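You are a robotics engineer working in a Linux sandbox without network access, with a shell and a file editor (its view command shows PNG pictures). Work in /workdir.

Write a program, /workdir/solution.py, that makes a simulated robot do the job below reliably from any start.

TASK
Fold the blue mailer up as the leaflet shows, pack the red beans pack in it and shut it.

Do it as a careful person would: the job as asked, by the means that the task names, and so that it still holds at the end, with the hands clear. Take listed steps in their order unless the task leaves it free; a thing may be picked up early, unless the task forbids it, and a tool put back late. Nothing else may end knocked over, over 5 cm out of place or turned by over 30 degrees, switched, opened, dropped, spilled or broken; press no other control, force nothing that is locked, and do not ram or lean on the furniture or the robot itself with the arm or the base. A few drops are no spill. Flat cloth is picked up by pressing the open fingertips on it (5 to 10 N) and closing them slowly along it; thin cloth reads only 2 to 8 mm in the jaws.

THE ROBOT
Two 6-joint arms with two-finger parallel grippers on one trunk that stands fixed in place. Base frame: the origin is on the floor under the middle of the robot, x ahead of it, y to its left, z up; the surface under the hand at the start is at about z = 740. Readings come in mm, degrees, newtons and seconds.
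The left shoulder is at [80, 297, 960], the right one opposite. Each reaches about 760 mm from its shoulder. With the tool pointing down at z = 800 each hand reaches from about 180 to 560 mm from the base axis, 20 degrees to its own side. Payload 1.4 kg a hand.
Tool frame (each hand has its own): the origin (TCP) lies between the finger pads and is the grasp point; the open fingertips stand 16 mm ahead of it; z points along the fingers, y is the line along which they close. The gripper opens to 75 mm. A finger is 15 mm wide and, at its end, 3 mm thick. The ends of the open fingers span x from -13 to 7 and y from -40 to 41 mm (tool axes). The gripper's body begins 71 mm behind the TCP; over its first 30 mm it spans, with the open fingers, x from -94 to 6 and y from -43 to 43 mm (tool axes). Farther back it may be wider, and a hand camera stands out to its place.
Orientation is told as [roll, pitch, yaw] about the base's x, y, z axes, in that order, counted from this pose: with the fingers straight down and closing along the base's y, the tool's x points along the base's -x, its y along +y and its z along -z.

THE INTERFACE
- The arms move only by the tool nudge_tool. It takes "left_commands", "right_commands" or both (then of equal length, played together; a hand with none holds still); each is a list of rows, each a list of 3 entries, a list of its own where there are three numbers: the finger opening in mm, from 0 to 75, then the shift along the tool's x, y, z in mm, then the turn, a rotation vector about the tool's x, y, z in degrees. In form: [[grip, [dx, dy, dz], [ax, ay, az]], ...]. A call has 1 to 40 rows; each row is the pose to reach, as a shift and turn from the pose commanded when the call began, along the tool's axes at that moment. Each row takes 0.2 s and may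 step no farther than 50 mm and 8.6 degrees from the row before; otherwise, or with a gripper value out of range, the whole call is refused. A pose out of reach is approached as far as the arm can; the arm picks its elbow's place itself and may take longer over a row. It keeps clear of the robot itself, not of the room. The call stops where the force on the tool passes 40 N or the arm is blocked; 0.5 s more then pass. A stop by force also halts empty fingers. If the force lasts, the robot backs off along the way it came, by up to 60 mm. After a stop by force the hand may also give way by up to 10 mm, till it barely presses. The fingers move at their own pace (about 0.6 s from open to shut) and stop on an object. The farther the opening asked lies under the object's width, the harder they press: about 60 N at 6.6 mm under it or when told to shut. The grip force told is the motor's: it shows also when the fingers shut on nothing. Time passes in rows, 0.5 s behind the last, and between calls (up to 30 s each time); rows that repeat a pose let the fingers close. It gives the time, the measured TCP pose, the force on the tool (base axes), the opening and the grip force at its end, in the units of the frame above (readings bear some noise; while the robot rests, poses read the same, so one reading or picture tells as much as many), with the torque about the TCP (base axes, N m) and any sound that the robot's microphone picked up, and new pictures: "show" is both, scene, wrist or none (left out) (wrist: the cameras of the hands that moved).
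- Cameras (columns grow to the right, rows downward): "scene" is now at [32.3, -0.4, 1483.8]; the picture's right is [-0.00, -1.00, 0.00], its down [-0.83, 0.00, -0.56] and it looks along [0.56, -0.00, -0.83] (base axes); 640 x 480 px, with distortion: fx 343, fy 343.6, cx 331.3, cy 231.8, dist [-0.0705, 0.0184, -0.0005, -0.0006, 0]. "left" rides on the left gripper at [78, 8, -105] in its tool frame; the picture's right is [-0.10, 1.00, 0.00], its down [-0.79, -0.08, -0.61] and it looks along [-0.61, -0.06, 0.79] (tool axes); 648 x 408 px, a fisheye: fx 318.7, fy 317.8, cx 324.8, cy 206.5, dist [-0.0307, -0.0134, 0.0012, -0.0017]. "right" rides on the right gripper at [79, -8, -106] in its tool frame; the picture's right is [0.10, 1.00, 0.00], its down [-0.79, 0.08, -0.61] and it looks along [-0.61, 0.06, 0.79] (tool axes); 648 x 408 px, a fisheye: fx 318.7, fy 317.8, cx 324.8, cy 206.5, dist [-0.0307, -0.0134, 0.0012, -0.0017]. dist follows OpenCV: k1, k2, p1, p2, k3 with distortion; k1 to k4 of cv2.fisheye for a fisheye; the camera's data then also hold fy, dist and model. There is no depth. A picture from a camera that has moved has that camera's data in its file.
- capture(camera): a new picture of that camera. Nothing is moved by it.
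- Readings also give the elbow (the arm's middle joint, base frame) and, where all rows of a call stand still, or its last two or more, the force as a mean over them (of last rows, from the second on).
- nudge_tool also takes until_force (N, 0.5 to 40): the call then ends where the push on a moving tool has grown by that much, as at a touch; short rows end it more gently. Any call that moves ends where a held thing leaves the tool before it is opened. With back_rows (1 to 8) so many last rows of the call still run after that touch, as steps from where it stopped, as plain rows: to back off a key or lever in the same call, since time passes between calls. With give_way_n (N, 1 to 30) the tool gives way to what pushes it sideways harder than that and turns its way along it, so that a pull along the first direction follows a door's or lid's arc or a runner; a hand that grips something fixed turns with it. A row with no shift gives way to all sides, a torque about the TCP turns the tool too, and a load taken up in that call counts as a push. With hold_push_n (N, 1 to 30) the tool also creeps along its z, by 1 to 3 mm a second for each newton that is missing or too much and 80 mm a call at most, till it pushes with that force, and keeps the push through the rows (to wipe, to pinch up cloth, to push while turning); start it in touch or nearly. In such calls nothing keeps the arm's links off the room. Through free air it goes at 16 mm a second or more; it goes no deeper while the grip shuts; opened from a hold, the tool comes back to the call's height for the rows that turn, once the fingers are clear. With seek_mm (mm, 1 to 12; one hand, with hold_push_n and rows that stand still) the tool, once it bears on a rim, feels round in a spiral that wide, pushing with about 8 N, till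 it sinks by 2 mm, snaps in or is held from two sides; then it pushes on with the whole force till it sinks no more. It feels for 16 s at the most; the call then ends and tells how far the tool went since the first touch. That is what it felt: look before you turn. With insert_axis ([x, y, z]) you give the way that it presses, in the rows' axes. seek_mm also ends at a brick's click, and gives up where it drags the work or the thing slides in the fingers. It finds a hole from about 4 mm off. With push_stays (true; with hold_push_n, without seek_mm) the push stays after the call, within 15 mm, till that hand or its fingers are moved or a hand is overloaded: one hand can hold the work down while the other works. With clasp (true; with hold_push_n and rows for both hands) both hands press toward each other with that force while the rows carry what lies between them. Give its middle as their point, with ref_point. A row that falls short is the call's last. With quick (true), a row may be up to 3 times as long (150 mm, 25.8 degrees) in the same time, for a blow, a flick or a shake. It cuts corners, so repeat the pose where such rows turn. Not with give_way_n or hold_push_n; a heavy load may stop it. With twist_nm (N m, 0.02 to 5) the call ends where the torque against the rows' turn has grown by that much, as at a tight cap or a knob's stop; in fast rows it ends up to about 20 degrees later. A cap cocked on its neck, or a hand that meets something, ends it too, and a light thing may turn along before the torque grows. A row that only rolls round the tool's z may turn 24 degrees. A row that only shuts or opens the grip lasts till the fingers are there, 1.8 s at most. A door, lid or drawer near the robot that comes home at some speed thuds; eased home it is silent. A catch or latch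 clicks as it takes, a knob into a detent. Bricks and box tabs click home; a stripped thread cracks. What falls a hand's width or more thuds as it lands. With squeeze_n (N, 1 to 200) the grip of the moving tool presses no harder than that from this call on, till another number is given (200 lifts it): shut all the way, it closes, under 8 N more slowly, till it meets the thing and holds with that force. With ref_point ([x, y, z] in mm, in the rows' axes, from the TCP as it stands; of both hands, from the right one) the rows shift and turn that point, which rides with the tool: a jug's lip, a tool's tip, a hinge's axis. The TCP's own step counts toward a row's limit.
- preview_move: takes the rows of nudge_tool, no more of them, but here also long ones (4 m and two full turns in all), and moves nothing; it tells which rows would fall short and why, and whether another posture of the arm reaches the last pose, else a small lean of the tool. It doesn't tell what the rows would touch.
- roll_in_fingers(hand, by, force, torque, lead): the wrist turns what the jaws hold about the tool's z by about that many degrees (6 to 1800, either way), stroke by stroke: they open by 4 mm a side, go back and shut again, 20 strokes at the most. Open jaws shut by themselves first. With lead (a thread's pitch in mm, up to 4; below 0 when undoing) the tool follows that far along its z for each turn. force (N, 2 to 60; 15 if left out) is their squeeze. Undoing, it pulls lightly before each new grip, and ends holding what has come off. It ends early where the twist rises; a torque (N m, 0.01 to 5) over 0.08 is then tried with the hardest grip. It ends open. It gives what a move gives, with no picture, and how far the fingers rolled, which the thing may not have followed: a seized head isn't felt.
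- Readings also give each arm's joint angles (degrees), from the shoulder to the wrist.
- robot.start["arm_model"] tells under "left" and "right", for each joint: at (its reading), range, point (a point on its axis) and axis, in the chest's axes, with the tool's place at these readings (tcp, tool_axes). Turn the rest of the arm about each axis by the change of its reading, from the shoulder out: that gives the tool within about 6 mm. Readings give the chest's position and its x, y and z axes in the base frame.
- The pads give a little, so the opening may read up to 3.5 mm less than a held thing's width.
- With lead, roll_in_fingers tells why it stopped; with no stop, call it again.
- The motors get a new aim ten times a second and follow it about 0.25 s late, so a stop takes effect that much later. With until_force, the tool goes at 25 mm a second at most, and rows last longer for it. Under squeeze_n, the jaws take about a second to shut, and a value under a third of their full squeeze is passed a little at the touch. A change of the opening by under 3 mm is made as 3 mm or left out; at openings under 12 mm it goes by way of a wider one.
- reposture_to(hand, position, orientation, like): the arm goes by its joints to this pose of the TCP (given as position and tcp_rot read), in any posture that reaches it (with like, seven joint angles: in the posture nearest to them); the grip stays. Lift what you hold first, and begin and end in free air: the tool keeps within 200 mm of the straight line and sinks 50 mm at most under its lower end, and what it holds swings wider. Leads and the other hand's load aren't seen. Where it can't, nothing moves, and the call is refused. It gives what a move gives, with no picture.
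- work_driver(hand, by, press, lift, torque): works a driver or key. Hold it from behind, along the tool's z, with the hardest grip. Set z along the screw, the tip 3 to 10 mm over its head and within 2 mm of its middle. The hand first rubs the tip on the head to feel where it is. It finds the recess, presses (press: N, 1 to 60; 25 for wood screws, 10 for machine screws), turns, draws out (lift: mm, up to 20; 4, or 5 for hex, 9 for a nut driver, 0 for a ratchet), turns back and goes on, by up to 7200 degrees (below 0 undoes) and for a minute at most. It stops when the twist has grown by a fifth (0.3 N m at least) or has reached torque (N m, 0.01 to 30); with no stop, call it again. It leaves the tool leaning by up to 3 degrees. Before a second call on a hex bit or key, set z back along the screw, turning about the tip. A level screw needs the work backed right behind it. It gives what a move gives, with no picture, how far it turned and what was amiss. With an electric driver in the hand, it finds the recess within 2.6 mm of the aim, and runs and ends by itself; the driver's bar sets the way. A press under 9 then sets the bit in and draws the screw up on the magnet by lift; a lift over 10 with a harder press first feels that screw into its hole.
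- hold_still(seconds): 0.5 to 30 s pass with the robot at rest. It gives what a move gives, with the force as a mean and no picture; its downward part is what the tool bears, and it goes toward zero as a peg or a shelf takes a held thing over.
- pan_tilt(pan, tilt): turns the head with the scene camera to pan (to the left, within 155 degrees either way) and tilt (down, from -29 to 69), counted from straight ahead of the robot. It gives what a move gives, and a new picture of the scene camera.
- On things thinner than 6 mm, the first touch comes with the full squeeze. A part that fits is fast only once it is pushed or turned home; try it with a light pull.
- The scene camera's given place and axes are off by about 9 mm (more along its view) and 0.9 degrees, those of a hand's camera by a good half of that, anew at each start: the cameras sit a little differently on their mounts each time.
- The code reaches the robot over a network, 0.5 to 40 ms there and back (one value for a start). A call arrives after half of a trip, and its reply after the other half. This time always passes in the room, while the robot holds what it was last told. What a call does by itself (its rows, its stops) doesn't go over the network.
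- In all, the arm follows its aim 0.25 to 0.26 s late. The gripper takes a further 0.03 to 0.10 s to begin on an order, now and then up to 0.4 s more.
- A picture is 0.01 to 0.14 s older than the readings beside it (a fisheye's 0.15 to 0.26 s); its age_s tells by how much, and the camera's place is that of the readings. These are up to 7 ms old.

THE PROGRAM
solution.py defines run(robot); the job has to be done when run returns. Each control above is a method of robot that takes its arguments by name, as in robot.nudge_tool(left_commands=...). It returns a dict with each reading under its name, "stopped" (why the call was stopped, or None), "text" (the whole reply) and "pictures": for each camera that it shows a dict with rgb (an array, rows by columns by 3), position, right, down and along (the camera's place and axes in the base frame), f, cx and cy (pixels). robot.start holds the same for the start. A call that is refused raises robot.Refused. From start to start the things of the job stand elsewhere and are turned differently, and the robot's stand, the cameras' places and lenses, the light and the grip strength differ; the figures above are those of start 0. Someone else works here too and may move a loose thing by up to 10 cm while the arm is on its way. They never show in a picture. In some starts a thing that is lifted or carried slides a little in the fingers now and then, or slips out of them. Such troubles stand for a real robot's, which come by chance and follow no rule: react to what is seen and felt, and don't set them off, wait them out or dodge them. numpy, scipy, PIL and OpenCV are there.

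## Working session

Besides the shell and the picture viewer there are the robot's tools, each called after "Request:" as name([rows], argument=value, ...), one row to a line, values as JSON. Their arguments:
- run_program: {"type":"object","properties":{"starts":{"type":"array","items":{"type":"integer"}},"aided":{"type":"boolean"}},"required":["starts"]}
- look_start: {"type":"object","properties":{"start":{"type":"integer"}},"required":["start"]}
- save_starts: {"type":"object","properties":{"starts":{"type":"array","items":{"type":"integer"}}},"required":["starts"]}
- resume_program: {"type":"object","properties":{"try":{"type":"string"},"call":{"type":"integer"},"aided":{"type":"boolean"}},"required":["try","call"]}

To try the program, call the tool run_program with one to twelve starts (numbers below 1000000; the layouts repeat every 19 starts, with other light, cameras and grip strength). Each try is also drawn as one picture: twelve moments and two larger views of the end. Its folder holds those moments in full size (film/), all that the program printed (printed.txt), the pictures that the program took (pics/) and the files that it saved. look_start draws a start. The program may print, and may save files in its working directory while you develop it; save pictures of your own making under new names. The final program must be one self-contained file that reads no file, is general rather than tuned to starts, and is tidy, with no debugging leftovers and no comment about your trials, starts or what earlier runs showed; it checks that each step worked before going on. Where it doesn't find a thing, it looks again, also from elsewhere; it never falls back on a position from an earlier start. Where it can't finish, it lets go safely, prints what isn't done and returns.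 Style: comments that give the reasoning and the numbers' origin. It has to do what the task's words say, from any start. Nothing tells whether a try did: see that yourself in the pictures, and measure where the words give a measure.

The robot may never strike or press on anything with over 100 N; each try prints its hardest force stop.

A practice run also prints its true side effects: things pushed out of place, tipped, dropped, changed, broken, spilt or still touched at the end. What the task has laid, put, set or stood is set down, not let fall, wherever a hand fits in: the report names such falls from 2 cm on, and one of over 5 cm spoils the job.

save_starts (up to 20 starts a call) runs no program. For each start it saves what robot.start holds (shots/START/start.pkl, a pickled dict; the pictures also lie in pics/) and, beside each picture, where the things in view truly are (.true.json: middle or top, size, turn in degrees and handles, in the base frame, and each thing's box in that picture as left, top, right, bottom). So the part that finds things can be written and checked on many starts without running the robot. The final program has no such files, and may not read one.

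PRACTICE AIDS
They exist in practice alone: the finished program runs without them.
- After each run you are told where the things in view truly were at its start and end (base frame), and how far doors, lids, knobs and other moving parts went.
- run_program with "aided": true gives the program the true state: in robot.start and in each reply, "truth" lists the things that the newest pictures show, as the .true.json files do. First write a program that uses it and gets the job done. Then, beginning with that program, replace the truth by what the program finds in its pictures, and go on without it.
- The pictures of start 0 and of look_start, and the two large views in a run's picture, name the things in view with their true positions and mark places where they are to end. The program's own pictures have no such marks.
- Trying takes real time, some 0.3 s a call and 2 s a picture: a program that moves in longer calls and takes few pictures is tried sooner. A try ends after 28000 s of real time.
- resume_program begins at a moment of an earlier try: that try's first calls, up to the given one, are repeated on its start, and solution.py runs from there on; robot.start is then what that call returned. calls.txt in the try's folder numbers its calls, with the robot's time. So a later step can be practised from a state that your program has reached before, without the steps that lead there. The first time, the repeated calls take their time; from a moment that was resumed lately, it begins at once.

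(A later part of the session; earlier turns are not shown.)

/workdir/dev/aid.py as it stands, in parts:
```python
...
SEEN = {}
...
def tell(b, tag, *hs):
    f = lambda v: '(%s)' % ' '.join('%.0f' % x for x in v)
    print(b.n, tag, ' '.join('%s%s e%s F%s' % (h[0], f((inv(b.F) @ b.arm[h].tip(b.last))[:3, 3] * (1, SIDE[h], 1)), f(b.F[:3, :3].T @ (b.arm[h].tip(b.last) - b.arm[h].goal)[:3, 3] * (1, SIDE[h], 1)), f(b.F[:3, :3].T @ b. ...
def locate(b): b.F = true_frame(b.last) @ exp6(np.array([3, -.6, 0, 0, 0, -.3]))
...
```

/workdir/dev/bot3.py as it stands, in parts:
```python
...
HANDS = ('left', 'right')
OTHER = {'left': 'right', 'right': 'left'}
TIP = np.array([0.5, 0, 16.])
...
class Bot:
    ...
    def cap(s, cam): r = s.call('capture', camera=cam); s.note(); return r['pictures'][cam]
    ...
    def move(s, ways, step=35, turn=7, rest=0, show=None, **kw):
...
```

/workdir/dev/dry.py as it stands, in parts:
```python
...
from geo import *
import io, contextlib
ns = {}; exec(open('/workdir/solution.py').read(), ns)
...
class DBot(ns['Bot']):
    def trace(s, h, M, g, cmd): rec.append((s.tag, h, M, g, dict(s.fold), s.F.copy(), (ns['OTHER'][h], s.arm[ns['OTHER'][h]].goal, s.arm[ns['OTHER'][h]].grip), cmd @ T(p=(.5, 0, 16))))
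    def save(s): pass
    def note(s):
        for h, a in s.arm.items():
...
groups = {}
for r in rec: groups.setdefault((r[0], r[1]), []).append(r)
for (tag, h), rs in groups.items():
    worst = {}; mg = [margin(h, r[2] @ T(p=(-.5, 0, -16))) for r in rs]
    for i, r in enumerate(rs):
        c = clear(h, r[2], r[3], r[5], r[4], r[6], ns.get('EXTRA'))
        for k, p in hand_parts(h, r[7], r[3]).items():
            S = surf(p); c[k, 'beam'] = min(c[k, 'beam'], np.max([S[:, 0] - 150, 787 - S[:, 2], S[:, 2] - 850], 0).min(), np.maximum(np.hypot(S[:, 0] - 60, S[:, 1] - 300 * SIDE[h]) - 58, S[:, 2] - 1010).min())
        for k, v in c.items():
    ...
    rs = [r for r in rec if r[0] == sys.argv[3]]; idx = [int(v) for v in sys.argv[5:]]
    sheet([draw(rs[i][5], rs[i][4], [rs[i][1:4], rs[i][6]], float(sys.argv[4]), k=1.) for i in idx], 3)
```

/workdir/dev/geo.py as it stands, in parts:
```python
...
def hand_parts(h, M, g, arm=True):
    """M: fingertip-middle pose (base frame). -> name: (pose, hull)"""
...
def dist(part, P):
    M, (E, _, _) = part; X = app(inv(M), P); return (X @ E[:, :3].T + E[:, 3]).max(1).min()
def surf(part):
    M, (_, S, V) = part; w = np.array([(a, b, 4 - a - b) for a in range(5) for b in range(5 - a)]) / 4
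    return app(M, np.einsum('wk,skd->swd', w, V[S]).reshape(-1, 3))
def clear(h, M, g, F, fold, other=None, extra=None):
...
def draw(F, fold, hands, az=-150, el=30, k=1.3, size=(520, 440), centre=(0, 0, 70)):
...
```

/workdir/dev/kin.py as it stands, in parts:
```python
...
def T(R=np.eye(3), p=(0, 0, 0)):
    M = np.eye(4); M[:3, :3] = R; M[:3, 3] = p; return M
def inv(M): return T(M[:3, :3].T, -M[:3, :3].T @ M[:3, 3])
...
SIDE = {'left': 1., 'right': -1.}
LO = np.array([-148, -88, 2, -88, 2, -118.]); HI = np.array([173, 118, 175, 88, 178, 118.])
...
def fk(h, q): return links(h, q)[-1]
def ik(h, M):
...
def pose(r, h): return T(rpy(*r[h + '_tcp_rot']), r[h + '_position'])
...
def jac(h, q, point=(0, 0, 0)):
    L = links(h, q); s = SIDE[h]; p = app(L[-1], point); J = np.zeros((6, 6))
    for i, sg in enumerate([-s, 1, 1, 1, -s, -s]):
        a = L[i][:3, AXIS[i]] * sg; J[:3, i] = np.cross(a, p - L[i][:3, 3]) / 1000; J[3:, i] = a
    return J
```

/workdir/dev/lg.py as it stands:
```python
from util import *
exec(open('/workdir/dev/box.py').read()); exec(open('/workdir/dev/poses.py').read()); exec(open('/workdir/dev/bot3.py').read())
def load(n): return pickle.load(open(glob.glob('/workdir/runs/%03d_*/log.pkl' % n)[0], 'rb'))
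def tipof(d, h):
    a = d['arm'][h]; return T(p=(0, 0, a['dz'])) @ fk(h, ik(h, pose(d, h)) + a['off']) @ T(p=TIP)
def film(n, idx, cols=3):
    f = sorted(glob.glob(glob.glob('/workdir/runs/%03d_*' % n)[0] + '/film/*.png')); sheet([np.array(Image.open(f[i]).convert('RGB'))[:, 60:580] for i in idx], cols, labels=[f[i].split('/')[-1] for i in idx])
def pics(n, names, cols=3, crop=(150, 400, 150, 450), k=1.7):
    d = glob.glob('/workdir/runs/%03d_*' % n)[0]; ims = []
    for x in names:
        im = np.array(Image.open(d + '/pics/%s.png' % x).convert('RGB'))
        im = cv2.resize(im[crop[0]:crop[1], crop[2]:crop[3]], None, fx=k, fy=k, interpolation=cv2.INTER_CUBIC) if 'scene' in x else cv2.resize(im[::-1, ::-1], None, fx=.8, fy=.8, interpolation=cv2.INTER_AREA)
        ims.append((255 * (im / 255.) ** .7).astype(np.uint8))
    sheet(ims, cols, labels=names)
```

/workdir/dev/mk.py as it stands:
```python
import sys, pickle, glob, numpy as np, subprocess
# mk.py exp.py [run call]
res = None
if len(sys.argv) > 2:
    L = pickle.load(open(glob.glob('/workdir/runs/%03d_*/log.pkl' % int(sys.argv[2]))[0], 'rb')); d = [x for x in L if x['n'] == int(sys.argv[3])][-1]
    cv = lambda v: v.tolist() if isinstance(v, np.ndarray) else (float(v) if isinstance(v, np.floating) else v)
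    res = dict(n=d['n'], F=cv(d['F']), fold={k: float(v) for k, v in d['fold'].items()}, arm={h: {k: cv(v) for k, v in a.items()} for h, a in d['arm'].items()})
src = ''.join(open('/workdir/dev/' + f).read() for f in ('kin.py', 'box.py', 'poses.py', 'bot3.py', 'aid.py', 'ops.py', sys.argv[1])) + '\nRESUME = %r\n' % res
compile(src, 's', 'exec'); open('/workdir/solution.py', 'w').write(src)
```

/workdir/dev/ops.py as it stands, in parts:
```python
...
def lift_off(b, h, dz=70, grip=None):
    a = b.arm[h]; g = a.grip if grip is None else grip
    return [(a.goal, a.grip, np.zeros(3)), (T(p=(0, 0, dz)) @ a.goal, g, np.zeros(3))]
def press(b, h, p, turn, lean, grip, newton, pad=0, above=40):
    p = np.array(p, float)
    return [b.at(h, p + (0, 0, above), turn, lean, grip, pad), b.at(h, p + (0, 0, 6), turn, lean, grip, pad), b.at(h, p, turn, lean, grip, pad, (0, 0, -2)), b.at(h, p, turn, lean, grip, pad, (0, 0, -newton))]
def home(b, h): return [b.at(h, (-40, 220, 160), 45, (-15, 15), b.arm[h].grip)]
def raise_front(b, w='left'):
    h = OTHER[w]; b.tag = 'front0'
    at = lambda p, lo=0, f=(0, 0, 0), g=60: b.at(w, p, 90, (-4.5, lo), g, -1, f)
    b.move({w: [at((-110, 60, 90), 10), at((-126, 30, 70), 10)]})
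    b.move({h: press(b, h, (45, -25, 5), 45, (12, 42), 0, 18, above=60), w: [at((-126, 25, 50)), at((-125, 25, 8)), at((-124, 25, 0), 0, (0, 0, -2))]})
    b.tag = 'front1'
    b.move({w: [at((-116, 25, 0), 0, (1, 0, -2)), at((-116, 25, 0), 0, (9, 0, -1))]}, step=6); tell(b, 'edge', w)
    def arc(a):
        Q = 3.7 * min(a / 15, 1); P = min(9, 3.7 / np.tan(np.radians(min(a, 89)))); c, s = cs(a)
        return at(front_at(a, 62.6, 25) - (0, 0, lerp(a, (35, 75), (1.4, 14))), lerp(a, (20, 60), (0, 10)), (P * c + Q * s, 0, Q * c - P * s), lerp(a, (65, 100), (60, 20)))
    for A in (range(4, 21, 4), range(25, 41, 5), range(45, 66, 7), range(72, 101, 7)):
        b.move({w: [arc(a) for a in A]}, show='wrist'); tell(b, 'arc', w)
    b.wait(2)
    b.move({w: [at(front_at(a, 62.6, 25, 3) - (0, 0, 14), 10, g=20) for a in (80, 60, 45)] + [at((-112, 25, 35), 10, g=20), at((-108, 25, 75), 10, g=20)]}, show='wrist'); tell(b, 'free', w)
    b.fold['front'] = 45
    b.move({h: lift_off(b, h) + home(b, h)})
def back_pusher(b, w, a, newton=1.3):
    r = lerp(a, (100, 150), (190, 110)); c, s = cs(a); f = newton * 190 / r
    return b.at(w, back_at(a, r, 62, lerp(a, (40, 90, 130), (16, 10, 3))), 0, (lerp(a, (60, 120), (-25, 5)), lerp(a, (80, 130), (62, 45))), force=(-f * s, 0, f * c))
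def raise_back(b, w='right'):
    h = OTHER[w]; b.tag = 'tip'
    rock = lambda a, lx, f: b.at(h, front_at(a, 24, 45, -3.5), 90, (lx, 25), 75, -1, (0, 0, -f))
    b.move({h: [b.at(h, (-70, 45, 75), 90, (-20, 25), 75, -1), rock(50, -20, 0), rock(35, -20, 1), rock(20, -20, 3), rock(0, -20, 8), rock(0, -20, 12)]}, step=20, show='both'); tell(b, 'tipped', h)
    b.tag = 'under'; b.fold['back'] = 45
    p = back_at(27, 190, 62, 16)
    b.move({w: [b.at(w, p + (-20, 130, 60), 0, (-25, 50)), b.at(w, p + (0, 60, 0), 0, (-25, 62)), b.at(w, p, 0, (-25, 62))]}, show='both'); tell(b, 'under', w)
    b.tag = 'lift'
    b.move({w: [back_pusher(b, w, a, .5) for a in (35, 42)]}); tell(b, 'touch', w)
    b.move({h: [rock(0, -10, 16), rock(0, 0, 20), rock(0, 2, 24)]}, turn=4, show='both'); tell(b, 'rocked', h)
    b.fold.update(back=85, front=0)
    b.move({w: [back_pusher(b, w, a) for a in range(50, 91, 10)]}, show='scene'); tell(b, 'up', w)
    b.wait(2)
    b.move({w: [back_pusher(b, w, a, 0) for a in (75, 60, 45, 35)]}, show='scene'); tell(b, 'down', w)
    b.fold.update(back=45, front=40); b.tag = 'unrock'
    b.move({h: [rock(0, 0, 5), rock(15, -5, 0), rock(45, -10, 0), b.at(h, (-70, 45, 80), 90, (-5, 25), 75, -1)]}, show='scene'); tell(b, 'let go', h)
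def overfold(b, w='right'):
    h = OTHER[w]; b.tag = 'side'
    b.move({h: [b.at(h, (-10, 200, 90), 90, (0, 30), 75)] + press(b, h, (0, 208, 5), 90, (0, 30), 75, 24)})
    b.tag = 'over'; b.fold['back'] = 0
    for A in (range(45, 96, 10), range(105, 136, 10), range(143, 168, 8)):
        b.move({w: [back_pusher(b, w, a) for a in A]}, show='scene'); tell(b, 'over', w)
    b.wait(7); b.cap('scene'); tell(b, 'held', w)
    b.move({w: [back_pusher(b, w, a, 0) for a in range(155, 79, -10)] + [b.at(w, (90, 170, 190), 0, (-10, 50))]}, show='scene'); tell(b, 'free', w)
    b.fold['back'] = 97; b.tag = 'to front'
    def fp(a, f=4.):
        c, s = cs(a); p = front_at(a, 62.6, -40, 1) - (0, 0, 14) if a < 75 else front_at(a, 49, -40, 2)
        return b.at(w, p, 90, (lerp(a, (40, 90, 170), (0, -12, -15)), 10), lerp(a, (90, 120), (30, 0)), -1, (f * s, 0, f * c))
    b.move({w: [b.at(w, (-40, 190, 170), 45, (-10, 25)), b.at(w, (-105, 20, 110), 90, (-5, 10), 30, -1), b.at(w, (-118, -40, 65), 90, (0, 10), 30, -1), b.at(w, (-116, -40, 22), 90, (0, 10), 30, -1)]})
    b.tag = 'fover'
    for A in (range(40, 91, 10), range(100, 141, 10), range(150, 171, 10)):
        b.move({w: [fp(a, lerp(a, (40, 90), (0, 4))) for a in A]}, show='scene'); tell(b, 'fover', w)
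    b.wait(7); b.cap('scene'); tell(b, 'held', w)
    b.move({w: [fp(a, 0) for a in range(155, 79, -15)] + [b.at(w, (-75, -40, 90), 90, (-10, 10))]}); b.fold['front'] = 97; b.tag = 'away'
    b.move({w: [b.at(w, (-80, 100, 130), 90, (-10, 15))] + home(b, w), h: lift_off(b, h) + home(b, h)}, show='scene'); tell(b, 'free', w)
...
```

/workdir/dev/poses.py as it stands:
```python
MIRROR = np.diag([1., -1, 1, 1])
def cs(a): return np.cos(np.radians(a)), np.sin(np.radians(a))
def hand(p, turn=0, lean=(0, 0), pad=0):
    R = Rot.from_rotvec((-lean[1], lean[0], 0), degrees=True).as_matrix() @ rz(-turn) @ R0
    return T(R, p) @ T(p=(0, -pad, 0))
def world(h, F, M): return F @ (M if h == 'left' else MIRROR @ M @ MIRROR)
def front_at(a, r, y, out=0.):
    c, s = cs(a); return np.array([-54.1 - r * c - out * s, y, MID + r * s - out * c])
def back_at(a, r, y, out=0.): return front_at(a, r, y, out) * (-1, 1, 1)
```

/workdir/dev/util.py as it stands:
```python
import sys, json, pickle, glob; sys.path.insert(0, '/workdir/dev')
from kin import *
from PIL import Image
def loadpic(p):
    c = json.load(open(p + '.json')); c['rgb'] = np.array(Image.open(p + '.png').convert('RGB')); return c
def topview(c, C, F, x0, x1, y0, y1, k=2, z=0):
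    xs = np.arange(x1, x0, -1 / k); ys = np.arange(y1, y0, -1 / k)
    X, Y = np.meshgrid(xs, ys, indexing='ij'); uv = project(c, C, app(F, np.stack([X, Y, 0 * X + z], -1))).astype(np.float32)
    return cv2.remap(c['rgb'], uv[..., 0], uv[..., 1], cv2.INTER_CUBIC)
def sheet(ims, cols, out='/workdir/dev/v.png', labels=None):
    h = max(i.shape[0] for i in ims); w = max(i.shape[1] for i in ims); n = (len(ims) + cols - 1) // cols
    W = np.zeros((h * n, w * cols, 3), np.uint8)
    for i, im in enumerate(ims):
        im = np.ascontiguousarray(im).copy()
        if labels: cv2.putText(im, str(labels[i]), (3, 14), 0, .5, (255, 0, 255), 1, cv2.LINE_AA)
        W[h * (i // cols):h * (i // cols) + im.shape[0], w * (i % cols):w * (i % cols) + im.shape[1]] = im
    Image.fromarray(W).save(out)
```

Request:
resume_program(try="018_start18", call=10, aided=true)

```text
start 18: the program ran to its end; ended at 24 s after 3 calls; force stops 0; side effects: kit box is still touched; kit box front is still touched; picture: runs/019_start18/film.png
truly, at the start (base frame, mm): blue mailer middle [321.0, 96.0, 741.0], turned -74.0 degrees; red beans pack middle [412.0, -306.0, 758.0], turned -111.0 degrees; blue mailer inside top [325.0, 97.0, 743.0], turned -74.0 degrees; carrying knob middle [332.0, -491.0, 755.0], turned -90.0 degrees; blue mailer left outer wall middle [287.0, 221.0, 741.0], turned to -0.0 degrees (shut 90.0, open 0.0); toothpick cup middle [352.0, -571.0, 774.0], turned -90.0 degrees; blue mailer front wall middle [239.0, 73.0, 741.0], turned to 0.0 degrees (shut 90.0, open 0.0); blue mailer left front ear middle [209.0, 188.0, 741.0], turned to -0.0 degrees (shut 90.0, open 0.0); blue mailer back wall middle [404.0, 119.0, 741.0], turned to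 -0.0 degrees (shut 90.0, open 0.0); blue mailer left back ear middle [371.0, 233.0, 741.0], turned to 0.0 degrees (shut 90.0, open 0.0); blue mailer left wall top middle [277.0, 255.0, 741.0], turned to 0.0 degrees (shut 90.0, open 0.0); cayenne shaker middle [422.0, -501.0, 774.0], turned -90.0 degrees; blue mailer left inner wall middle [268.0, 288.0, 741.0], turned to 0.0 degrees (shut 90.0, open 0.0); blue mailer right outer wall middle [356.0, -29.0, 741.0], turned to -0.0 degrees (shut 90.0, open 0.0); blue mailer lid middle [485.0, 141.0, 741.0], turned to -0.0 degrees (shut 90.0, open 0.0); blue mailer left lid wing middle [455.0, 247.0, 741.0], turned to 0.0 degrees (shut 90.0, open 0.0)
truly, at the end (base frame, mm): blue mailer middle [336.0, 61.0, 741.0], turned -89.0 degrees; red beans pack middle [412.0, -306.0, 758.0], turned -111.0 degrees; blue mailer inside top [340.0, 61.0, 743.0], turned -89.0 degrees; blue mailer front wall middle [250.0, 59.0, 741.0], turned to -0.0 degrees (shut 90.0, open 0.0); blue mailer back wall middle [421.0, 63.0, 741.0], turned to 0.0 degrees (shut 90.0, open 0.0); blue mailer left front ear middle [249.0, 178.0, 742.0], turned to 0.0 degrees (shut 90.0, open 0.0); blue mailer left back ear middle [417.0, 182.0, 742.0], turned to 0.0 degrees (shut 90.0, open 0.0); blue mailer lid middle [505.0, 65.0, 742.0], turned to -0.0 degrees (shut 90.0, open 0.0); blue mailer left outer wall middle [333.0, 191.0, 742.0], turned to 0.0 degrees (shut 90.0, open 0.0); blue mailer right back ear middle [422.0, -56.0, 742.0], turned to 0.0 degrees (shut 90.0, open 0.0); blue mailer right front ear middle [254.0, -59.0, 742.0], turned to 0.0 degrees (shut 90.0, open 0.0); blue mailer right outer wall middle [338.0, -69.0, 742.0], turned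 to 0.0 degrees (shut 90.0, open 0.0); blue mailer left lid wing middle [503.0, 175.0, 742.0], turned to 0.0 degrees (shut 90.0, open 0.0); blue mailer left wall top middle [332.0, 226.0, 742.0], turned to 0.1 degrees (shut 90.0, open 0.0); blue mailer right lid wing middle [508.0, -46.0, 742.0], turned to 0.0 degrees (shut 90.0, open 0.0); blue mailer right wall top middle [339.0, -104.0, 742.0], turned to 0.1 degrees (shut 90.0, open 0.0)
truly, parts that move: blue mailer left outer wall turns from 90 (shut) to 0 (open) degrees: -0 at the start, -0 to -0 on the way, 0 at the end; blue mailer front wall turns from 90 (shut) to 0 (open) degrees: 0 at the start, 0 to 0 on the way, -0 at the end; blue mailer left front ear turns from 90 (shut) to 0 (open) degrees: -0 at the start, -0 to -0 on the way, 0 at the end; blue mailer back wall turns from 90 (shut) to 0 (open) degrees: -0 at the start, -0 to -0 on the way, 0 at the end; blue mailer left back ear turns from 90 (shut) to 0 (open) degrees: 0 at the start, 0 to 0 on the way, 0 at the end; blue mailer left wall top turns from 90 (shut) to 0 (open) degrees: 0 at the start, 0 to 0.1 on the way, 0.1 at the end; blue mailer left inner wall turns from 90 (shut) to 0 (open) degrees: 0 at the start, 0 to 0 on the way, 0 at the end; blue mailer right outer wall turns from 90 (shut) to 0 (open) degrees: -0 at the start, -0 to -0 on the way, 0 at the end
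11 edge l(-82 25 3) e(4 0 0) F(-10 -0 2) r(33 -18 -4) e(-12 7 -9) F(4 -1 26) | M(336 61 741)1 t0 
12 front1 left hand out of reach, approached as far as the arm can: row 1 (row 1: the arm would meet the other arm; short by 9.0 mm and 1.0 degrees)
TROUBLE front1: short
13 end l(-82 25 3) e(-5 0 -26) F(-11 1 2) r(33 -18 -4) e(-12 7 -9) F(4 0 27) | 
real 8
```

```bash
cd /workdir/dev; python3 - <<'EOF'
import re
s=open('dry.py').read()
s=s.replace("""    def trace(s, h, M, g, cmd): rec.append((s.tag, h, M, g, dict(s.fold), s.F.copy(), (ns['OTHER'][h], s.arm[ns['OTHER'][h]].goal, s.arm[ns['OTHER'][h]].grip), cmd @ T(p=(.5, 0, 16))))""",
"""    def trace(s, h, M, g, cmd):
        o = s.arm[ns['OTHER'][h]]; s.arm[h].now = cmd
        rec.append((s.tag, h, M, g, dict(s.fold), s.F.copy(), (o.h, o.goal, o.grip), cmd @ T(p=(.5, 0, 16)), (o.h, getattr(o, 'now', o.cmd) @ T(p=(.5, 0, 16)), o.grip)))""")
s=s.replace("""        for k, p in hand_parts(h, r[7], r[3]).items():
""","""        O = np.vstack([surf(p) for p in hand_parts(*r[8]).values()])
        for k, p in hand_parts(h, r[7], r[3]).items():
            c[k, 'other'] = min(c[k, 'other'], dist(p, O))
""")
s=s.replace("sheet([draw(rs[i][5], rs[i][4], [rs[i][1:4], rs[i][6]], float(sys.argv[4]), k=1.) for i in idx], 3)","sheet([draw(rs[i][5], rs[i][4], [rs[i][1:4], rs[i][6]], float(az), k=1.) for i in idx for az in sys.argv[4].split(',')], 3)")
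s=s.replace("for (tag, h), rs in groups.items():\n","for (tag, h), rs in groups.items():\n    if os.environ.get('V'): print([int(min(dist(p, np.vstack([surf(q) for q in hand_parts(*r[8]).values()])) for p in hand_parts(h, r[7], r[3]).values())) for r in rs])\n").replace('import io,','import os, io,')
open('dry.py','w').write(s)
EOF
V=1 python3 dry.py 338 60 front1 -180,-90,0 10
```

```text
real 0
sim time 7
[41, 40, 33, 22, 11, 7, 5, 1, -3, -7, -8, -9, -12, -16, -15, -11, -10, -15, -9, 4, 12, 29, 38]
front1 l n23 J37: j5/other -16@13, plate/other -12@14, base/other -9@10, tip/front -2@1, fing/other 0@13, motor/other 13@16, tip/other 18@16
[35, 41, 30, 19, 9]
front1 r n5 J48: tip/back 4@0, j5/other 9@4, fore/other 11@4
```

View /workdir/dev/v.png

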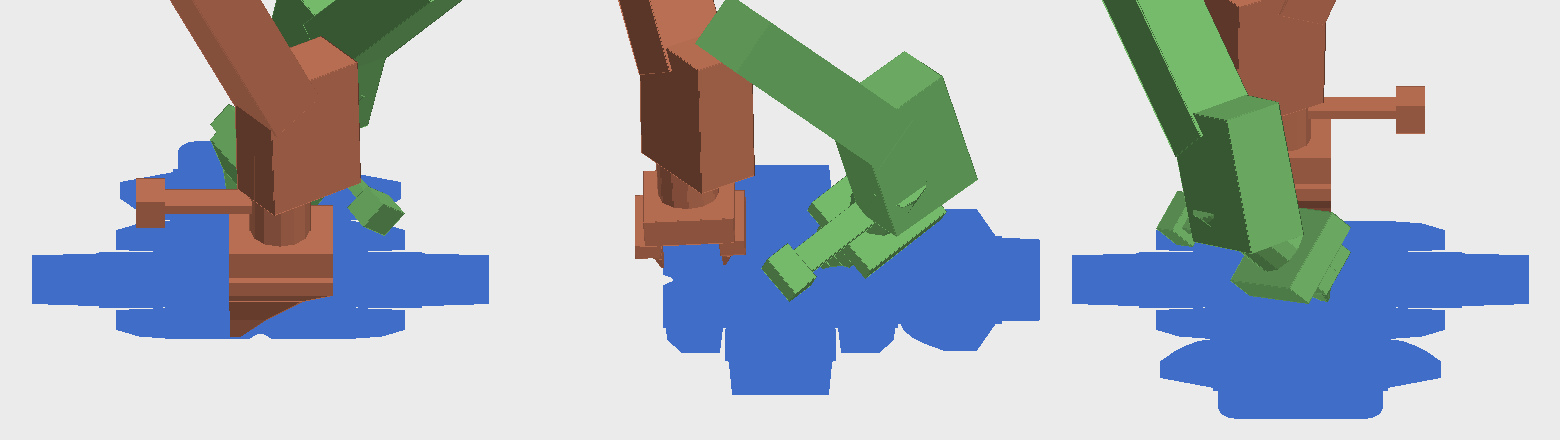

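```bash
cd /workdir/dev; cat > plan.py <<'EOF'
from geo import *
exec(open('/workdir/dev/poses.py').read())
KP = np.array([80, 80, 80, 10, 10, 10.]); TIP = np.array([.5, 0, 16.]); F0 = T(p=(338, 60, 740))
def way(h, p, turn=0, lean=(0, 0), grip=0, pad=0, force=(0, 0, 0), F=F0):
    M = world(h, F, hand(p, turn, lean, pad * grip / 2)); f = F[:3, :3] @ (np.array(force, float) * (1, SIDE[h], 1))
    q = ik(h, M @ T(p=-TIP))
    if np.isnan(q[0]): return None
    c = q + np.degrees(jac(h, q, TIP)[:3].T @ f / KP); C = fk(h, c) @ T(p=TIP)
    P = hand_parts(h, C, grip); S = np.vstack([surf(p) for p in P.values()])
    beam = min(np.max([S[:, 0] - 150, 787 - S[:, 2], S[:, 2] - 850], 0).min(), np.maximum(np.hypot(S[:, 0] - 60, S[:, 1] - 300 * SIDE[h]) - 58, S[:, 2] - 1010).min())
    return dict(h=h, M=M, C=C, g=grip, P=P, S=S, beam=beam, J=min((c - LO).min(), (HI - c).min(), (q - LO).min(), (HI - q).min()), bend=abs(c - q).max())
def apart(a, b): return min(min(dist(p, b['S']) for p in a['P'].values()), min(dist(p, a['S']) for p in b['P'].values()))
def card(a, fold, skip=('tip',), F=F0, extra=None):
    c = [(v, k) for k, v in clear(a['h'], a['M'], a['g'], F, fold, None, extra).items() if k[1] != 'beam' and k[0].rstrip('+-') not in skip]
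    return min(c)
EOF
python3 - <<'EOF'
from plan import *
import itertools
for g,ph,lo,k in ((40,8,25,.3),(40,8,35,.3),(40,8,25,.0)):
    def arc(a,P=11):
        Q=3.7*min(a/15,1);c,s=cs(a); return way('left',front_at(a,62.6,25)-(0,0,1.4),90,(-ph+k*a,lo),g,-1,(P*c+Q*s,0,Q*c-P*s))
    W=[arc(a) for a in (0,24,48)]; w0=way('left',(-125,25,0),90,(-ph,lo),g,-1)
    print(g,ph,lo,k,'beam %.0f J %.0f'%(w0['beam'],w0['J']))
    res=[]
    for x,t,lx,ly in itertools.product((30,45),(0,30,60,90),(0,10,20),(0,10,20,30)):
        H=way('right',(x,-25,3),t,(lx,ly),0,0,(-3,0,-22))
        if H is None or H['J']<5: continue
        res.append((min(apart(H,w) for w in W),x,t,lx,ly,H['bend'],H['J']))
    for r in sorted([r for r in res if r[0]>12],key=lambda r:r[5])[:5]: print('  ',np.array(r))
EOF
```

```text
40 8 25 0.3 beam 22 J 23
   [16.1 45.   0.   0.  30.   9.6 55.2]
   [16.  45.  30.  10.  30.  10.1 43.8]
   [13.5 45.  60.  20.  30.  10.1 28.8]
   [17.5 30.   0.  10.  30.  12.4 48.9]
   [21.2 45.   0.  10.  30.  12.5 45.6]
40 8 35 0.3 beam 21 J 15
   [15.4 45.  60.  10.  30.   7.9 43.8]
   [13.9 45.   0.   0.  20.   7.9 45.1]
   [13.7 45.  30.  10.  20.   7.9 30.5]
   [13.1 45.  30.   0.  30.   8.7 54.9]
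   [20.2 30.   0.   0.  30.   9.5 57.6]
40 8 25 0.0 beam 22 J 23
   [20.1 45.  60.  10.  30.   7.9 43.8]
   [15.  45.  30.  10.  20.   7.9 30.5]
   [12.8 45.  60.  10.  20.   7.9 30.6]
   [23.6 45.  30.   0.  30.   8.7 54.9]
   [14.  30.  30.   0.  30.   8.9 57.5]
```

```bash
cd /workdir/dev; python3 - <<'EOF'
s=open('ops.py').read()
a=s.index('def raise_front'); b=s.index('def back_pusher')
s=s[:a]+'''def raise_front(b, w='left'):
    h = OTHER[w]; b.tag = 'front0'
    at = lambda p, lx=-8, f=(0, 0, 0): b.at(w, p, 90, (lx, 25), 40, -1, f)
    hold = lambda f: b.at(h, (42, -25, 4), 30, (0, 30), force=f)
    b.move({w: [at((-105, 80, 110)), at((-124, 30, 50))]})
    b.move({h: press(b, h, (42, -25, 4), 30, (0, 30), 0, 18, above=60), w: [at((-125, 25, 30)), at((-125, 25, 8)), at((-124, 25, 1), f=(0, 0, -2))]})
    b.tag = 'front1'
    b.move({w: [at((-116, 25, 1), f=(1, 0, -3)), at((-116, 25, 1), f=(11, 0, -2))], h: [hold((0, 0, -20)), hold((-3, 0, -22))]}, step=6); tell(b, 'edge', w, h)
    def arc(a, P=11, k=1):
        Q = 3.7 * min(a / 15, 1) * k; c, s = cs(a)
        return at(front_at(a, 62.6, 25) - (0, 0, 1), -8 + .2 * a, (P * c + Q * s, 0, Q * c - P * s))
    b.move({w: [arc(a) for a in range(4, 33, 4)]}, show='wrist'); tell(b, 'arc', w, h)
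    b.move({w: [arc(a) for a in range(36, 53, 4)]}, show='wrist'); tell(b, 'arc', w, h)
    b.move({w: [arc(45, 5), arc(35, 1, .5), arc(25, 0, 0), at((-120, 25, 30)), at((-112, 25, 70))]}, show='wrist'); tell(b, 'free', w)
    b.fold['front'] = 25
    b.move({h: lift_off(b, h) + home(b, h)})
'''+s[b:]
a=s.index('def raise_back'); b=s.index('def overfold')
s=s[:a]+'''def raise_back(b, w='right'):
    h = OTHER[w]; b.tag = 'tip'
    at = lambda a, f, up=0: b.at(h, front_at(a, 42, 10, -3) + (0, 0, up), 60, (-5, 20), force=(0, 0, -f))
    b.move({h: [at(25, 0, 50), at(25, 0, 10)]})
    b.move({h: [at(25, 1), at(12, 2), at(0, 3), at(0, 7)]}, step=8, show='both'); tell(b, 'tipped', h)
    b.tag = 'under'; b.fold['back'] = 22
    p = np.array([238, 60, 25])
    b.move({w: [b.at(w, p + (-20, 130, 80), 0, (-25, 50)), b.at(w, p + (0, 60, 0), 0, (-25, 62)), b.at(w, p, 0, (-25, 62)), b.at(w, p + (0, 0, 20), 0, (-25, 62))]}, show='both'); tell(b, 'under', w)
    b.tag = 'untip'
    b.move({h: [at(0, 1), at(12, 0), at(25, 0), at(25, 0, 15)]}, step=8); b.move({h: [at(25, 0, 70)]}, show='scene'); tell(b, 'rests', h)
'''+s[b:]
s=s.replace("for A in (range(45, 96, 10), range(105, 136, 10), range(143, 168, 8)):","for A in (range(20, 51, 10), range(60, 96, 10), range(105, 136, 10), range(143, 168, 8)):")
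open('ops.py','w').write(s)
EOF
cat > e7.py <<'EOF'
def work(b):
    raise_front(b); b.cap('scene'); locate(b)
    if SEEN.get('front wall', 30) < 10: return
    raise_back(b)
    overfold(b)
EOF
python3 mk.py e7.py 18 8 && python3 dry.py
```

```text
real 0
sim time 72
front0 l n25 J23: tip/front 2@20, plate/beam 19@20
front0 r n15 J50: tip/back 4@10
front1 l n26 J24: base/other -4@17, tip/front -2@1, plate/other 7@17, fing/other 8@13, j5/other 17@17
front1 r n22 J47: tip/back 4@0, fore/other 14@4, cam/other 14@13, j5/other 17@4
tip l n14 J33: tip/front -4@12, fing/front -1@12, cam/beam -0@13, stalk/beam 17@13
under r n16 J35: fing/tuck 0@15
untip l n10 J36: tip/front -4@0, fing/front -1@0, cam/beam 3@0, stalk/beam 20@0
side l n16 J24: tip/innerL -0@9
over r n31 J39: 
to front r n20 J41: tip/front 2@19
fover r n22 J43: tip/front 0@0
away r n20 J46: 
away l n20 J24: tip/innerL -0@0
```

```bash
cd /workdir/dev; python3 - <<'EOF'
from plan import *
import itertools
for g,ph,lo,k in ((30,10,25,.2),(30,10,33,.2),(30,10,30,.0)):
    def arc(a,P=11):
        Q=3.7*min(a/15,1);c,s=cs(a); return way('left',front_at(a,62.6,25)-(0,0,1.4),90,(-ph+k*a,lo),g,-1,(P*c+Q*s,0,Q*c-P*s))
    W=[arc(a) for a in (0,24,40,52)]; w0=way('left',(-125,25,0),90,(-ph,lo),g,-1)
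    print(g,ph,lo,k,'beam %.0f J %.0f'%(w0['beam'],w0['J']))
    res=[]
    for x,t,lx,ly in itertools.product((42,),(0,30,60,90),(0,10,20),(20,30,40)):
        H=way('right',(x,-25,3),t,(lx,ly),0,0,(-3,0,-22))
        if H is None or H['J']<5: continue
        res.append((min(apart(H,w) for w in W),x,t,lx,ly,H['bend'],H['J']))
    for r in sorted([r for r in res if r[0]>14],key=lambda r:r[5])[:4]: print('  ',np.array(r))
EOF
```

```text
30 10 25 0.2 beam 13 J 21
   [15.  42.  60.  10.  30.   7.8 44.5]
   [15.9 42.  30.  10.  20.   7.8 31.4]
   [16.4 42.  30.   0.  30.   8.7 55.5]
   [20.7 42.   0.   0.  30.   9.6 55.7]
30 10 33 0.2 beam 13 J 14
   [25.1 42.  60.  10.  30.   7.8 44.5]
   [14.6 42.   0.   0.  20.   7.8 45.7]
   [21.9 42.  30.  10.  20.   7.8 31.4]
   [26.6 42.  30.   0.  30.   8.7 55.5]
30 10 30 0.0 beam 13 J 16
   [25.5 42.  60.  10.  30.   7.8 44.5]
   [21.1 42.  30.  10.  20.   7.8 31.4]
   [21.3 42.  90.  20.  20.   7.9 14.8]
   [19.6 42.  60.  10.  20.   7.9 31.5]
```

```bash
cd /workdir/dev; sed -i 's/b.at(w, p, 90, (lx, 25), 40, -1, f)/b.at(w, p, 90, (lx, 31), 36, -1, f)/; s/-8 + .2 \* a, (P/-8 + .15 * a, (P/; s/30, (0, 30), force=f)/30, (3, 30), force=f)/; s/(42, -25, 4), 30, (0, 30), 0, 18/(42, -25, 4), 30, (3, 30), 0, 18/; s/(0, 0, up), 60, (-5, 20), force/(0, 0, up), 90, (0, 15), force/; s/at((-112, 25, 70))/at((-108, 25, 70))/' ops.py; python3 mk.py e7.py 18 8 && python3 dry.py
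```

```text
real 0
sim time 72
front0 l n25 J18: tip/front 1@20, plate/beam 16@20
front0 r n15 J49: tip/back 4@10
front1 l n26 J19: tip/front -2@1, base/other 17@8, plate/other 20@8
front1 r n21 J47: tip/back 4@0
tip l n12 J33: tip/front -4@10, fing/front 0@10
under r n16 J35: fing/tuck 0@15
untip l n10 J42: tip/front -4@0, fing/front 0@0
side l n16 J24: tip/innerL -0@9
over r n31 J39: 
to front r n20 J41: tip/front 2@19
fover r n22 J43: tip/front 0@0
away r n20 J46: 
away l n20 J24: tip/innerL -0@0
```

```bash
cd /workdir/dev; sed -i 's/w: \[at((-125, 25, 30)), at((-125, 25, 8)), at((-124, 25, 1), f=(0, 0, -2))\]/w: [at((-122, 25, 30)), at((-122, 25, 8)), at((-122, 25, 1), f=(0, 0, -2))]/; s/at((-124, 30, 50))/at((-121, 30, 50))/' ops.py; python3 mk.py e7.py 18 8 && python3 dry.py | head -3
```

```text
real 0
sim time 72
front0 l n25 J18: tip/front 1@20, plate/beam 17@20
```

Request:
resume_program(try="018_start18", call=8, aided=true)

```text
start 18: the program ran to its end; ended at 87 s after 29 calls; force stops 0; side effects: none; picture: runs/020_start18/film.png
truly, at the start (base frame, mm): blue mailer middle [321.0, 96.0, 741.0], turned -74.0 degrees; red beans pack middle [412.0, -306.0, 758.0], turned -111.0 degrees; blue mailer inside top [325.0, 97.0, 743.0], turned -74.0 degrees; carrying knob middle [332.0, -491.0, 755.0], turned -90.0 degrees; blue mailer left outer wall middle [287.0, 221.0, 741.0], turned to -0.0 degrees (shut 90.0, open 0.0); toothpick cup middle [352.0, -571.0, 774.0], turned -90.0 degrees; blue mailer front wall middle [239.0, 73.0, 741.0], turned to 0.0 degrees (shut 90.0, open 0.0); blue mailer left front ear middle [209.0, 188.0, 741.0], turned to -0.0 degrees (shut 90.0, open 0.0); blue mailer back wall middle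 [404.0, 119.0, 741.0], turned to -0.0 degrees (shut 90.0, open 0.0); blue mailer left back ear middle [371.0, 233.0, 741.0], turned to 0.0 degrees (shut 90.0, open 0.0); blue mailer left wall top middle [277.0, 255.0, 741.0], turned to 0.0 degrees (shut 90.0, open 0.0); cayenne shaker middle [422.0, -501.0, 774.0], turned -90.0 degrees; blue mailer left inner wall middle [268.0, 288.0, 741.0], turned to 0.0 degrees (shut 90.0, open 0.0); blue mailer right outer wall middle [356.0, -29.0, 741.0], turned to -0.0 degrees (shut 90.0, open 0.0); blue mailer lid middle [485.0, 141.0, 741.0], turned to -0.0 degrees (shut 90.0, open 0.0); blue mailer left lid wing middle [455.0, 247.0, 741.0], turned to 0.0 degrees (shut 90.0, open 0.0)
truly, at the end (base frame, mm): blue mailer middle [340.0, 60.0, 742.0], turned -89.0 degrees; red beans pack middle [412.0, -306.0, 758.0], turned -111.0 degrees; blue mailer inside top [344.0, 60.0, 743.0], turned -89.0 degrees; blue mailer right inner wall middle [345.0, -139.0, 742.0], turned to -0.0 degrees (shut 90.0, open 0.0); blue mailer left inner wall middle [335.0, 259.0, 742.0], turned to 0.1 degrees (shut 90.0, open 0.0); blue mailer right wall top middle [344.0, -105.0, 742.0], turned to 0.1 degrees (shut 90.0, open 0.0); blue mailer left wall top middle [336.0, 225.0, 742.0], turned to -0.1 degrees (shut 90.0, open 0.0); blue mailer right outer wall middle [343.0, -70.0, 742.0], turned to 0.1 degrees (shut 90.0, open 0.0); blue mailer left outer wall middle [337.0, 190.0, 742.0], turned to 0.0 degrees (shut 90.0, open 0.0); blue mailer right front ear middle [259.0, -61.0, 742.0], turned to 0.0 degrees (shut 90.0, open 0.0); blue mailer left front ear middle [253.0, 177.0, 742.0], turned to 0.0 degrees (shut 90.0, open 0.0);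 blue mailer left back ear middle [421.0, 181.0, 742.0], turned to 0.0 degrees (shut 90.0, open 0.0); blue mailer right back ear middle [427.0, -56.0, 742.0], turned to 0.0 degrees (shut 90.0, open 0.0); blue mailer front wall middle [255.0, 58.0, 742.0], turned to -0.0 degrees (shut 90.0, open 0.0); blue mailer left lid wing middle [507.0, 175.0, 742.0], turned to 0.0 degrees (shut 90.0, open 0.0); blue mailer right lid wing middle [512.0, -46.0, 742.0], turned to 0.0 degrees (shut 90.0, open 0.0)
truly, parts that move: blue mailer left outer wall turns from 90 (shut) to 0 (open) degrees: -0 at the start, -0 to 0.1 on the way, 0 at the end; blue mailer front wall turns from 90 (shut) to 0 (open) degrees: 0 at the start, 0 to 0.1 on the way, -0 at the end; blue mailer left front ear turns from 90 (shut) to 0 (open) degrees: -0 at the start, -0 to -0 on the way, 0 at the end; blue mailer back wall turns from 90 (shut) to 0 (open) degrees: -0 at the start, -0 to -0 on the way, 0 at the end; blue mailer left back ear turns from 90 (shut) to 0 (open) degrees: 0 at the start, 0 to 0 on the way, 0 at the end; blue mailer left wall top turns from 90 (shut) to 0 (open) degrees: 0 at the start, -0.1 to 0.1 on the way, -0.1 at the end; blue mailer left inner wall turns from 90 (shut) to 0 (open) degrees: 0 at the start, 0 to 0.1 on the way, 0.1 at the end; blue mailer right outer wall turns from 90 (shut) to 0 (open) degrees: -0 at the start, -0 to 0.1 on the way, 0.1 at the end
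11 edge l(-101 32 5) e(-3 6 2) F(-14 8 18) r(32 -19 -1) e(-10 6 -5) F(3 0 24) | M(336 61 741)1 t0 
12 arc l(-12 11 66) e(77 -14 31) F(-2 1 -2) r(34 -18 -1) e(-8 7 -5) F(2 -0 23) | M(340 60 741)1 t0 
13 arc l(-15 25 61) e(60 -0 11) F(-5 1 0) r(34 -18 -1) e(-8 7 -5) F(3 1 24) | 
14 free l(-92 26 74) e(-2 -0 1) F(-1 -1 -2) | 
18 tipped l(-100 17 3) e(-4 7 -1) F(-0 1 10) | M(340 60 742)1 t0 
19 under r(233 59 38) e(-5 -1 -7) F(6 -2 -2) | 
21 rests l(-90 11 92) e(1 1 0) F(-1 1 -3) | 
23 over r(183 59 141) e(-4 -3 3) F(5 -1 -1) | 
24 over r(55 62 190) e(-9 -0 -2) F(4 -0 -0) | 
25 over r(-48 67 91) e(-10 5 -7) F(1 -0 2) | 
26 over r(-60 69 19) e(-7 7 -10) F(1 0 2) | 
28 held r(-60 69 19) e(-8 7 -10) F(-0 -0 2) | 
29 free r(91 171 189) e(1 1 -1) F(-6 -0 -1) | 
31 fover r(-16 -41 60) e(26 -1 7) F(3 -6 -0) | 
32 fover r(-5 -34 29) e(13 6 -5) F(-1 2 0) | 
33 fover r(-8 -31 6) e(-2 9 -5) F(-2 2 4) | 
35 held r(-8 -31 6) e(-2 9 -6) F(-2 2 5) | 
37 free r(-39 220 160) e(1 -0 -0) F(2 -2 1) | 
real 129
```

```bash
cd /workdir/dev; python3 - <<'EOF'
from lg import *
for n,calls in ((20,(10,11,18)),(18,(10,11,12,20,23))):
  L=load(n)
  for d in L:
    if d['n'] in calls:
        for h in HANDS:
            a=d['arm'][h]; q=ik(h,pose(d,h)); c=ik(h,a['cmd']); 
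            W=np.r_[d[h+'_ft_force'],d[h+'_ft_torque']]; tau=-jac(h,q).T@W
            if np.linalg.norm(W[:3])>5: print(n,d['n'],h[0],'c-q',np.round(c-q,2),'KP*e',np.round(KP*np.radians(c-q),2),'tau',np.round(tau,2),'F',W[:3],'T',np.round(W[3:]*1000), 'tip',(inv(d['F'])@tipof(d,h))[:3,3])
EOF
```

```text
20 10 l c-q [ 0.5  2.4  0.8 -1.7  0.4  0.3] KP*e [ 0.7  3.3  1.1 -0.3  0.1  0.1] tau [ 0.7  3.2  0.6 -0.2  0.   0. ] F [-1.2  6.7 19.2] T [  60.  420. -180.] tip [-107.    31.4    4.8]
20 10 r c-q [ 0.   6.8  3.5  1.6  7.3 -1.8] KP*e [ 0.   9.5  4.9  0.3  1.3 -0.3] tau [ 0.2  8.9  4.4  0.2  1.4 -0.4] F [-0.2 -1.  19.5] T [ 10. 130.  10.] tip [36.4 20.4  0.8]
20 11 l c-q [ -1.3   1.3  -3.  -11.5   8.9  -3.5] KP*e [-1.9  1.8 -4.1 -2.   1.6 -0.6] tau [-1.7  0.7 -4.4 -2.7  1.7 -0.7] F [-14.2   8.2  17.8] T [ -30.  620. -210.] tip [-101.4   31.6    5.2]
20 11 r c-q [ 0.7  8.4  4.4  5.2  7.3 -2. ] KP*e [ 1.  11.8  6.1  0.9  1.3 -0.4] tau [ 1.4 11.5  6.5  1.   1.4 -0.3] F [ 3.5 -0.3 23.8] T [60. 70. 50.] tip [31.6 18.6 -1.4]
20 18 l c-q [ 0.3  2.   1.2 -1.   0.1  0.5] KP*e [ 0.4  2.9  1.7 -0.2  0.   0.1] tau [ 0.1  2.3  1.  -0.3 -0.1 -0. ] F [-0.2  1.3  9.9] T [ 50.  70. -40.] tip [-99.8  17.4   3.1]
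18 10 l c-q [-0.1  1.   0.6 -0.9 -0.  -0.4] KP*e [-0.1  1.4  0.9 -0.2 -0.  -0.1] tau [-0.1  1.3  0.5 -0.4  0.1 -0.1] F [-0.7  0.1  5.6] T [-50. 180.  30.] tip [-94.8  27.5   1.9]
18 10 r c-q [ 0.2  6.7  3.4  0.7 10.1 -2.2] KP*e [ 0.2  9.3  4.8  0.1  1.8 -0.4] tau [-0.7  8.6  3.2 -0.7  2.2 -0.6] F [-4.  -2.7 20.7] T [20. 50. 40.] tip [40.9 19.6  0.8]
18 11 l c-q [-1.5  0.  -2.  -6.8  7.  -2.1] KP*e [-2.   0.  -2.8 -1.2  1.2 -0.4] tau [-1.7 -0.9 -2.2 -1.4  1.3 -0.4] F [-8.5  0.5  0.9] T [-30. 220.   0.] tip [-82.6  25.5   2.5]
18 11 r c-q [ 0.1  6.7  3.3  0.9 10.3 -2.5] KP*e [ 0.2  9.3  4.6  0.2  1.8 -0.4] tau [-0.1  8.4  3.6 -0.3  2.1 -0.6] F [-1.9 -1.9 19.4] T [100. 130.  20.] tip [40.1 20.1  0.9]
18 12 l c-q [-1.7 -1.8 -2.4 -6.9  7.7 -2.2] KP*e [-2.4 -2.5 -3.3 -1.2  1.3 -0.4] tau [-2.3 -1.8 -1.9 -0.6  1.7 -0.3] F [-8.4 -2.1 -4.5] T [-140.  160.  -80.] tip [-79.3  25.1  23. ]
18 12 r c-q [ 0.2  6.6  3.5  0.9 10.6 -2.5] KP*e [ 0.3  9.2  4.8  0.2  1.9 -0.4] tau [-0.3  8.8  3.9 -0.2  2.1 -0.6] F [-1.8 -1.2 20.1] T [-20.  60.  40.] tip [40.8 20.4  1.5]
18 20 l c-q [ 0.7  3.9  2.3  3.1 -1.   1.1] KP*e [ 1.   5.5  3.3  0.5 -0.2  0.2] tau [ 0.7  5.6  2.8  0.5 -0.3  0.1] F [-1.3  5.3 27.7] T [  10. 1020. -250.] tip [-51.8  61.1  13.3]
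18 23 l c-q [-0.4  6.1  1.9  1.4  0.7 -0.1] KP*e [-0.5  8.6  2.6  0.2  0.1 -0. ] tau [-0.8  7.4  3.2  0.   0.4 -0.1] F [-5.9  0.2 28. ] T [   30. -1200.   120.] tip [-49.1  63.2   1.2]
```

```bash
cd /workdir/dev; python3 - <<'EOF'
from lg import *
np.set_printoptions(precision=2)
L=load(20)
for d in L:
    if d['n'] in (9,10,17,18):
        h='left'; a=d['arm'][h]; q=ik(h,pose(d,h)); c=ik(h,a['cmd']); Fi=inv(d['F'])
        free=Fi@T(p=(0,0,a['dz']))@fk(h,c+a['off'])@T(p=TIP)
        J=jac(h,q,TIP)[:3]; C=J@np.diag(1/KP)@J.T*1000
        print(d['n'],'goal',(Fi@a['goal'])[:3,3],'free',free[:3,3],'tip',(Fi@tipof(d,h))[:3,3],'way',a['way'],'q',q,'c-q',c-q)
        if d['n']==10: print(C); print(J*1000*np.pi/180)
EOF
```

```text
9 goal [-103.17   30.66   52.38] free [-106.58   34.43   47.17] tip [-103.66   32.6    49.74] way [ 1.  1.  1. -1.  1.  1.] q [ 45.68  -0.46 153.55  -0.41  74.35 -38.94] c-q [ 0.5   0.22  0.33 -0.06  0.58  0.62]
10 goal [-104.17   25.66    3.38] free [-113.39   36.84   -5.28] tip [-106.96   31.36    4.85] way [ 1.  1.  1. -1.  1.  1.] q [ 46.8   12.94 156.1  -15.78  75.25 -37.53] c-q [ 0.47  2.36  0.77 -1.73  0.39  0.26]
[[ 7.12 -2.59  2.42]
 [-2.59  6.79 -3.03]
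 [ 2.42 -3.03  1.97]]
[[-3.66 -2.6  -5.67 -2.93  2.44 -0.77]
 [-2.95  2.77  6.04  3.12  2.07 -0.05]
 [ 0.   -4.34 -3.31 -1.47 -0.32 -0.07]]
17 goal [-90.9   10.    31.87] free [-94.25  14.05  26.57] tip [-91.13  10.54  31.18] way [ 1.  1.  1. -1.  1.  1.] q [ 49.75  19.26 129.42  20.82  79.99 -37.71] c-q [ 0.14  0.56  0.6  -0.43  0.22  0.27]
18 goal [-96.1  10.    4.4] free [-109.36   27.2    -9.44] tip [-99.84  17.42   3.12] way [ 1.  1.  1. -1.  1.  1.] q [ 50.38  23.68 132.04  15.13  80.35 -37.19] c-q [ 0.29  2.05  1.22 -1.02  0.12  0.52]
```

```bash
cd /workdir/dev; python3 - <<'EOF'
from plan import *
import itertools
for g,ph,lo,k in ((36,8,0,.1),):
    def arc(a,P=10):
        Q=3.7*min(a/15,1);c,s=cs(a); return way('left',front_at(a,62.6,25)-(0,0,1.4),90,(-ph+k*a,lo),g,-1,(P*c+Q*s,0,Q*c-P*s))
    W=[arc(a) for a in (0,24,44)]; w0=way('left',(-123,25,0),90,(-ph,lo),g,-1)
    print(g,ph,lo,k,'beam %.0f J %.0f'%(w0['beam'],w0['J']))
    for x,y in ((25,-25),(25,0),(35,-25),(35,0)):
      res=[]
      for t,lx,ly in itertools.product((0,30,60,90),(0,10,20),(30,40,50)):
        H=way('right',(x,y,3),t,(lx,ly),0,0,(-2,0,-20))
        if H is None or H['J']<5: continue
        res.append((min(apart(H,w) for w in W),x,y,t,lx,ly,H['bend'],H['J']))
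      for r in sorted([r for r in res if r[0]>12],key=lambda r:r[6])[:3]: print('  ',np.array(r))
EOF
```

```text
36 8 0 0.1 beam 24 J 46
   [ 12.4  25.  -25.   60.   10.   50.   10.7  43.8]
   [ 13.   25.  -25.   30.   10.   40.   11.5  50.9]
   [ 14.5  25.  -25.   30.   20.   30.   11.8  34.6]
   [15.8 25.   0.  30.   0.  40.   9.3 57.2]
   [16.2 25.   0.  60.  20.  30.   9.6 38.5]
   [16.4 25.   0.  30.  10.  30.   9.7 51.8]
   [ 14.9  35.  -25.   60.   10.   50.   10.9  43.4]
   [ 18.6  35.  -25.   30.   10.   40.   11.6  50.6]
   [ 15.7  35.  -25.   30.    0.   50.   11.7  50. ]
   [15.9 35.   0.  30.   0.  40.   9.2 56.9]
   [16.7 35.   0.  60.  10.  40.   9.6 50.6]
   [21.1 35.   0.  60.  20.  30.   9.6 35.5]
```

```bash
cd /workdir/dev; python3 - <<'EOF'
s=open('ops.py').read()
s=s.replace("b.at(w, p, 90, (lx, 31), 36, -1, f)","b.at(w, p, 90, (lx, 0), 36, -1, f)").replace("(42, -25, 4), 30, (3, 30)","(29, -20, 5), 30, (12, 41)")
s=s.replace("at((-122, 25, 1), f=(0, 0, -2))","at((-122, 25, .5), f=(0, 0, -1))").replace("at((-116, 25, 1), f=(1, 0, -3)), at((-116, 25, 1), f=(11, 0, -2))], h: [hold((0, 0, -20)), hold((-3, 0, -22))]","at((-115, 25, .5), f=(1, 0, -2)), at((-115, 25, .5), f=(10, 0, -1.5))], h: [hold((0, 0, -20)), hold((-2, 0, -20))]")
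s=s.replace("def arc(a, P=11, k=1)","def arc(a, P=10, k=1)").replace("front_at(a, 62.6, 25) - (0, 0, 1), -8 + .15 * a","front_at(a, 61, 25) - (0, 0, 1), -8 + .1 * a").replace("range(4, 33, 4)","range(4, 25, 4)").replace("range(36, 53, 4)","range(28, 45, 4)").replace("arc(45, 5)","arc(40, 5)")
s=s.replace("    b.tag = 'front1'\n","    b.tag = 'front1'; tell(b, 'down', w, h)\n")
open('ops.py','w').write(s)
EOF
sed -i "s/SEEN.get('front wall', 30)/SEEN.get('front wall', 0)/" e7.py; python3 mk.py e7.py 18 8 && python3 dry.py | head -6
```

```text
real 0
sim time 17
front0 l n25 J41: tip/front 2@20, fing/other 20@21, plate/other 20@20
front0 r n15 J48: cam/other 16@9
front1 l n24 J47: tip/front -2@1, plate/other 12@14, base/other 15@11, fing/other 17@8, j5/other 19@15
front1 r n21 J47: cam/other 8@12
```

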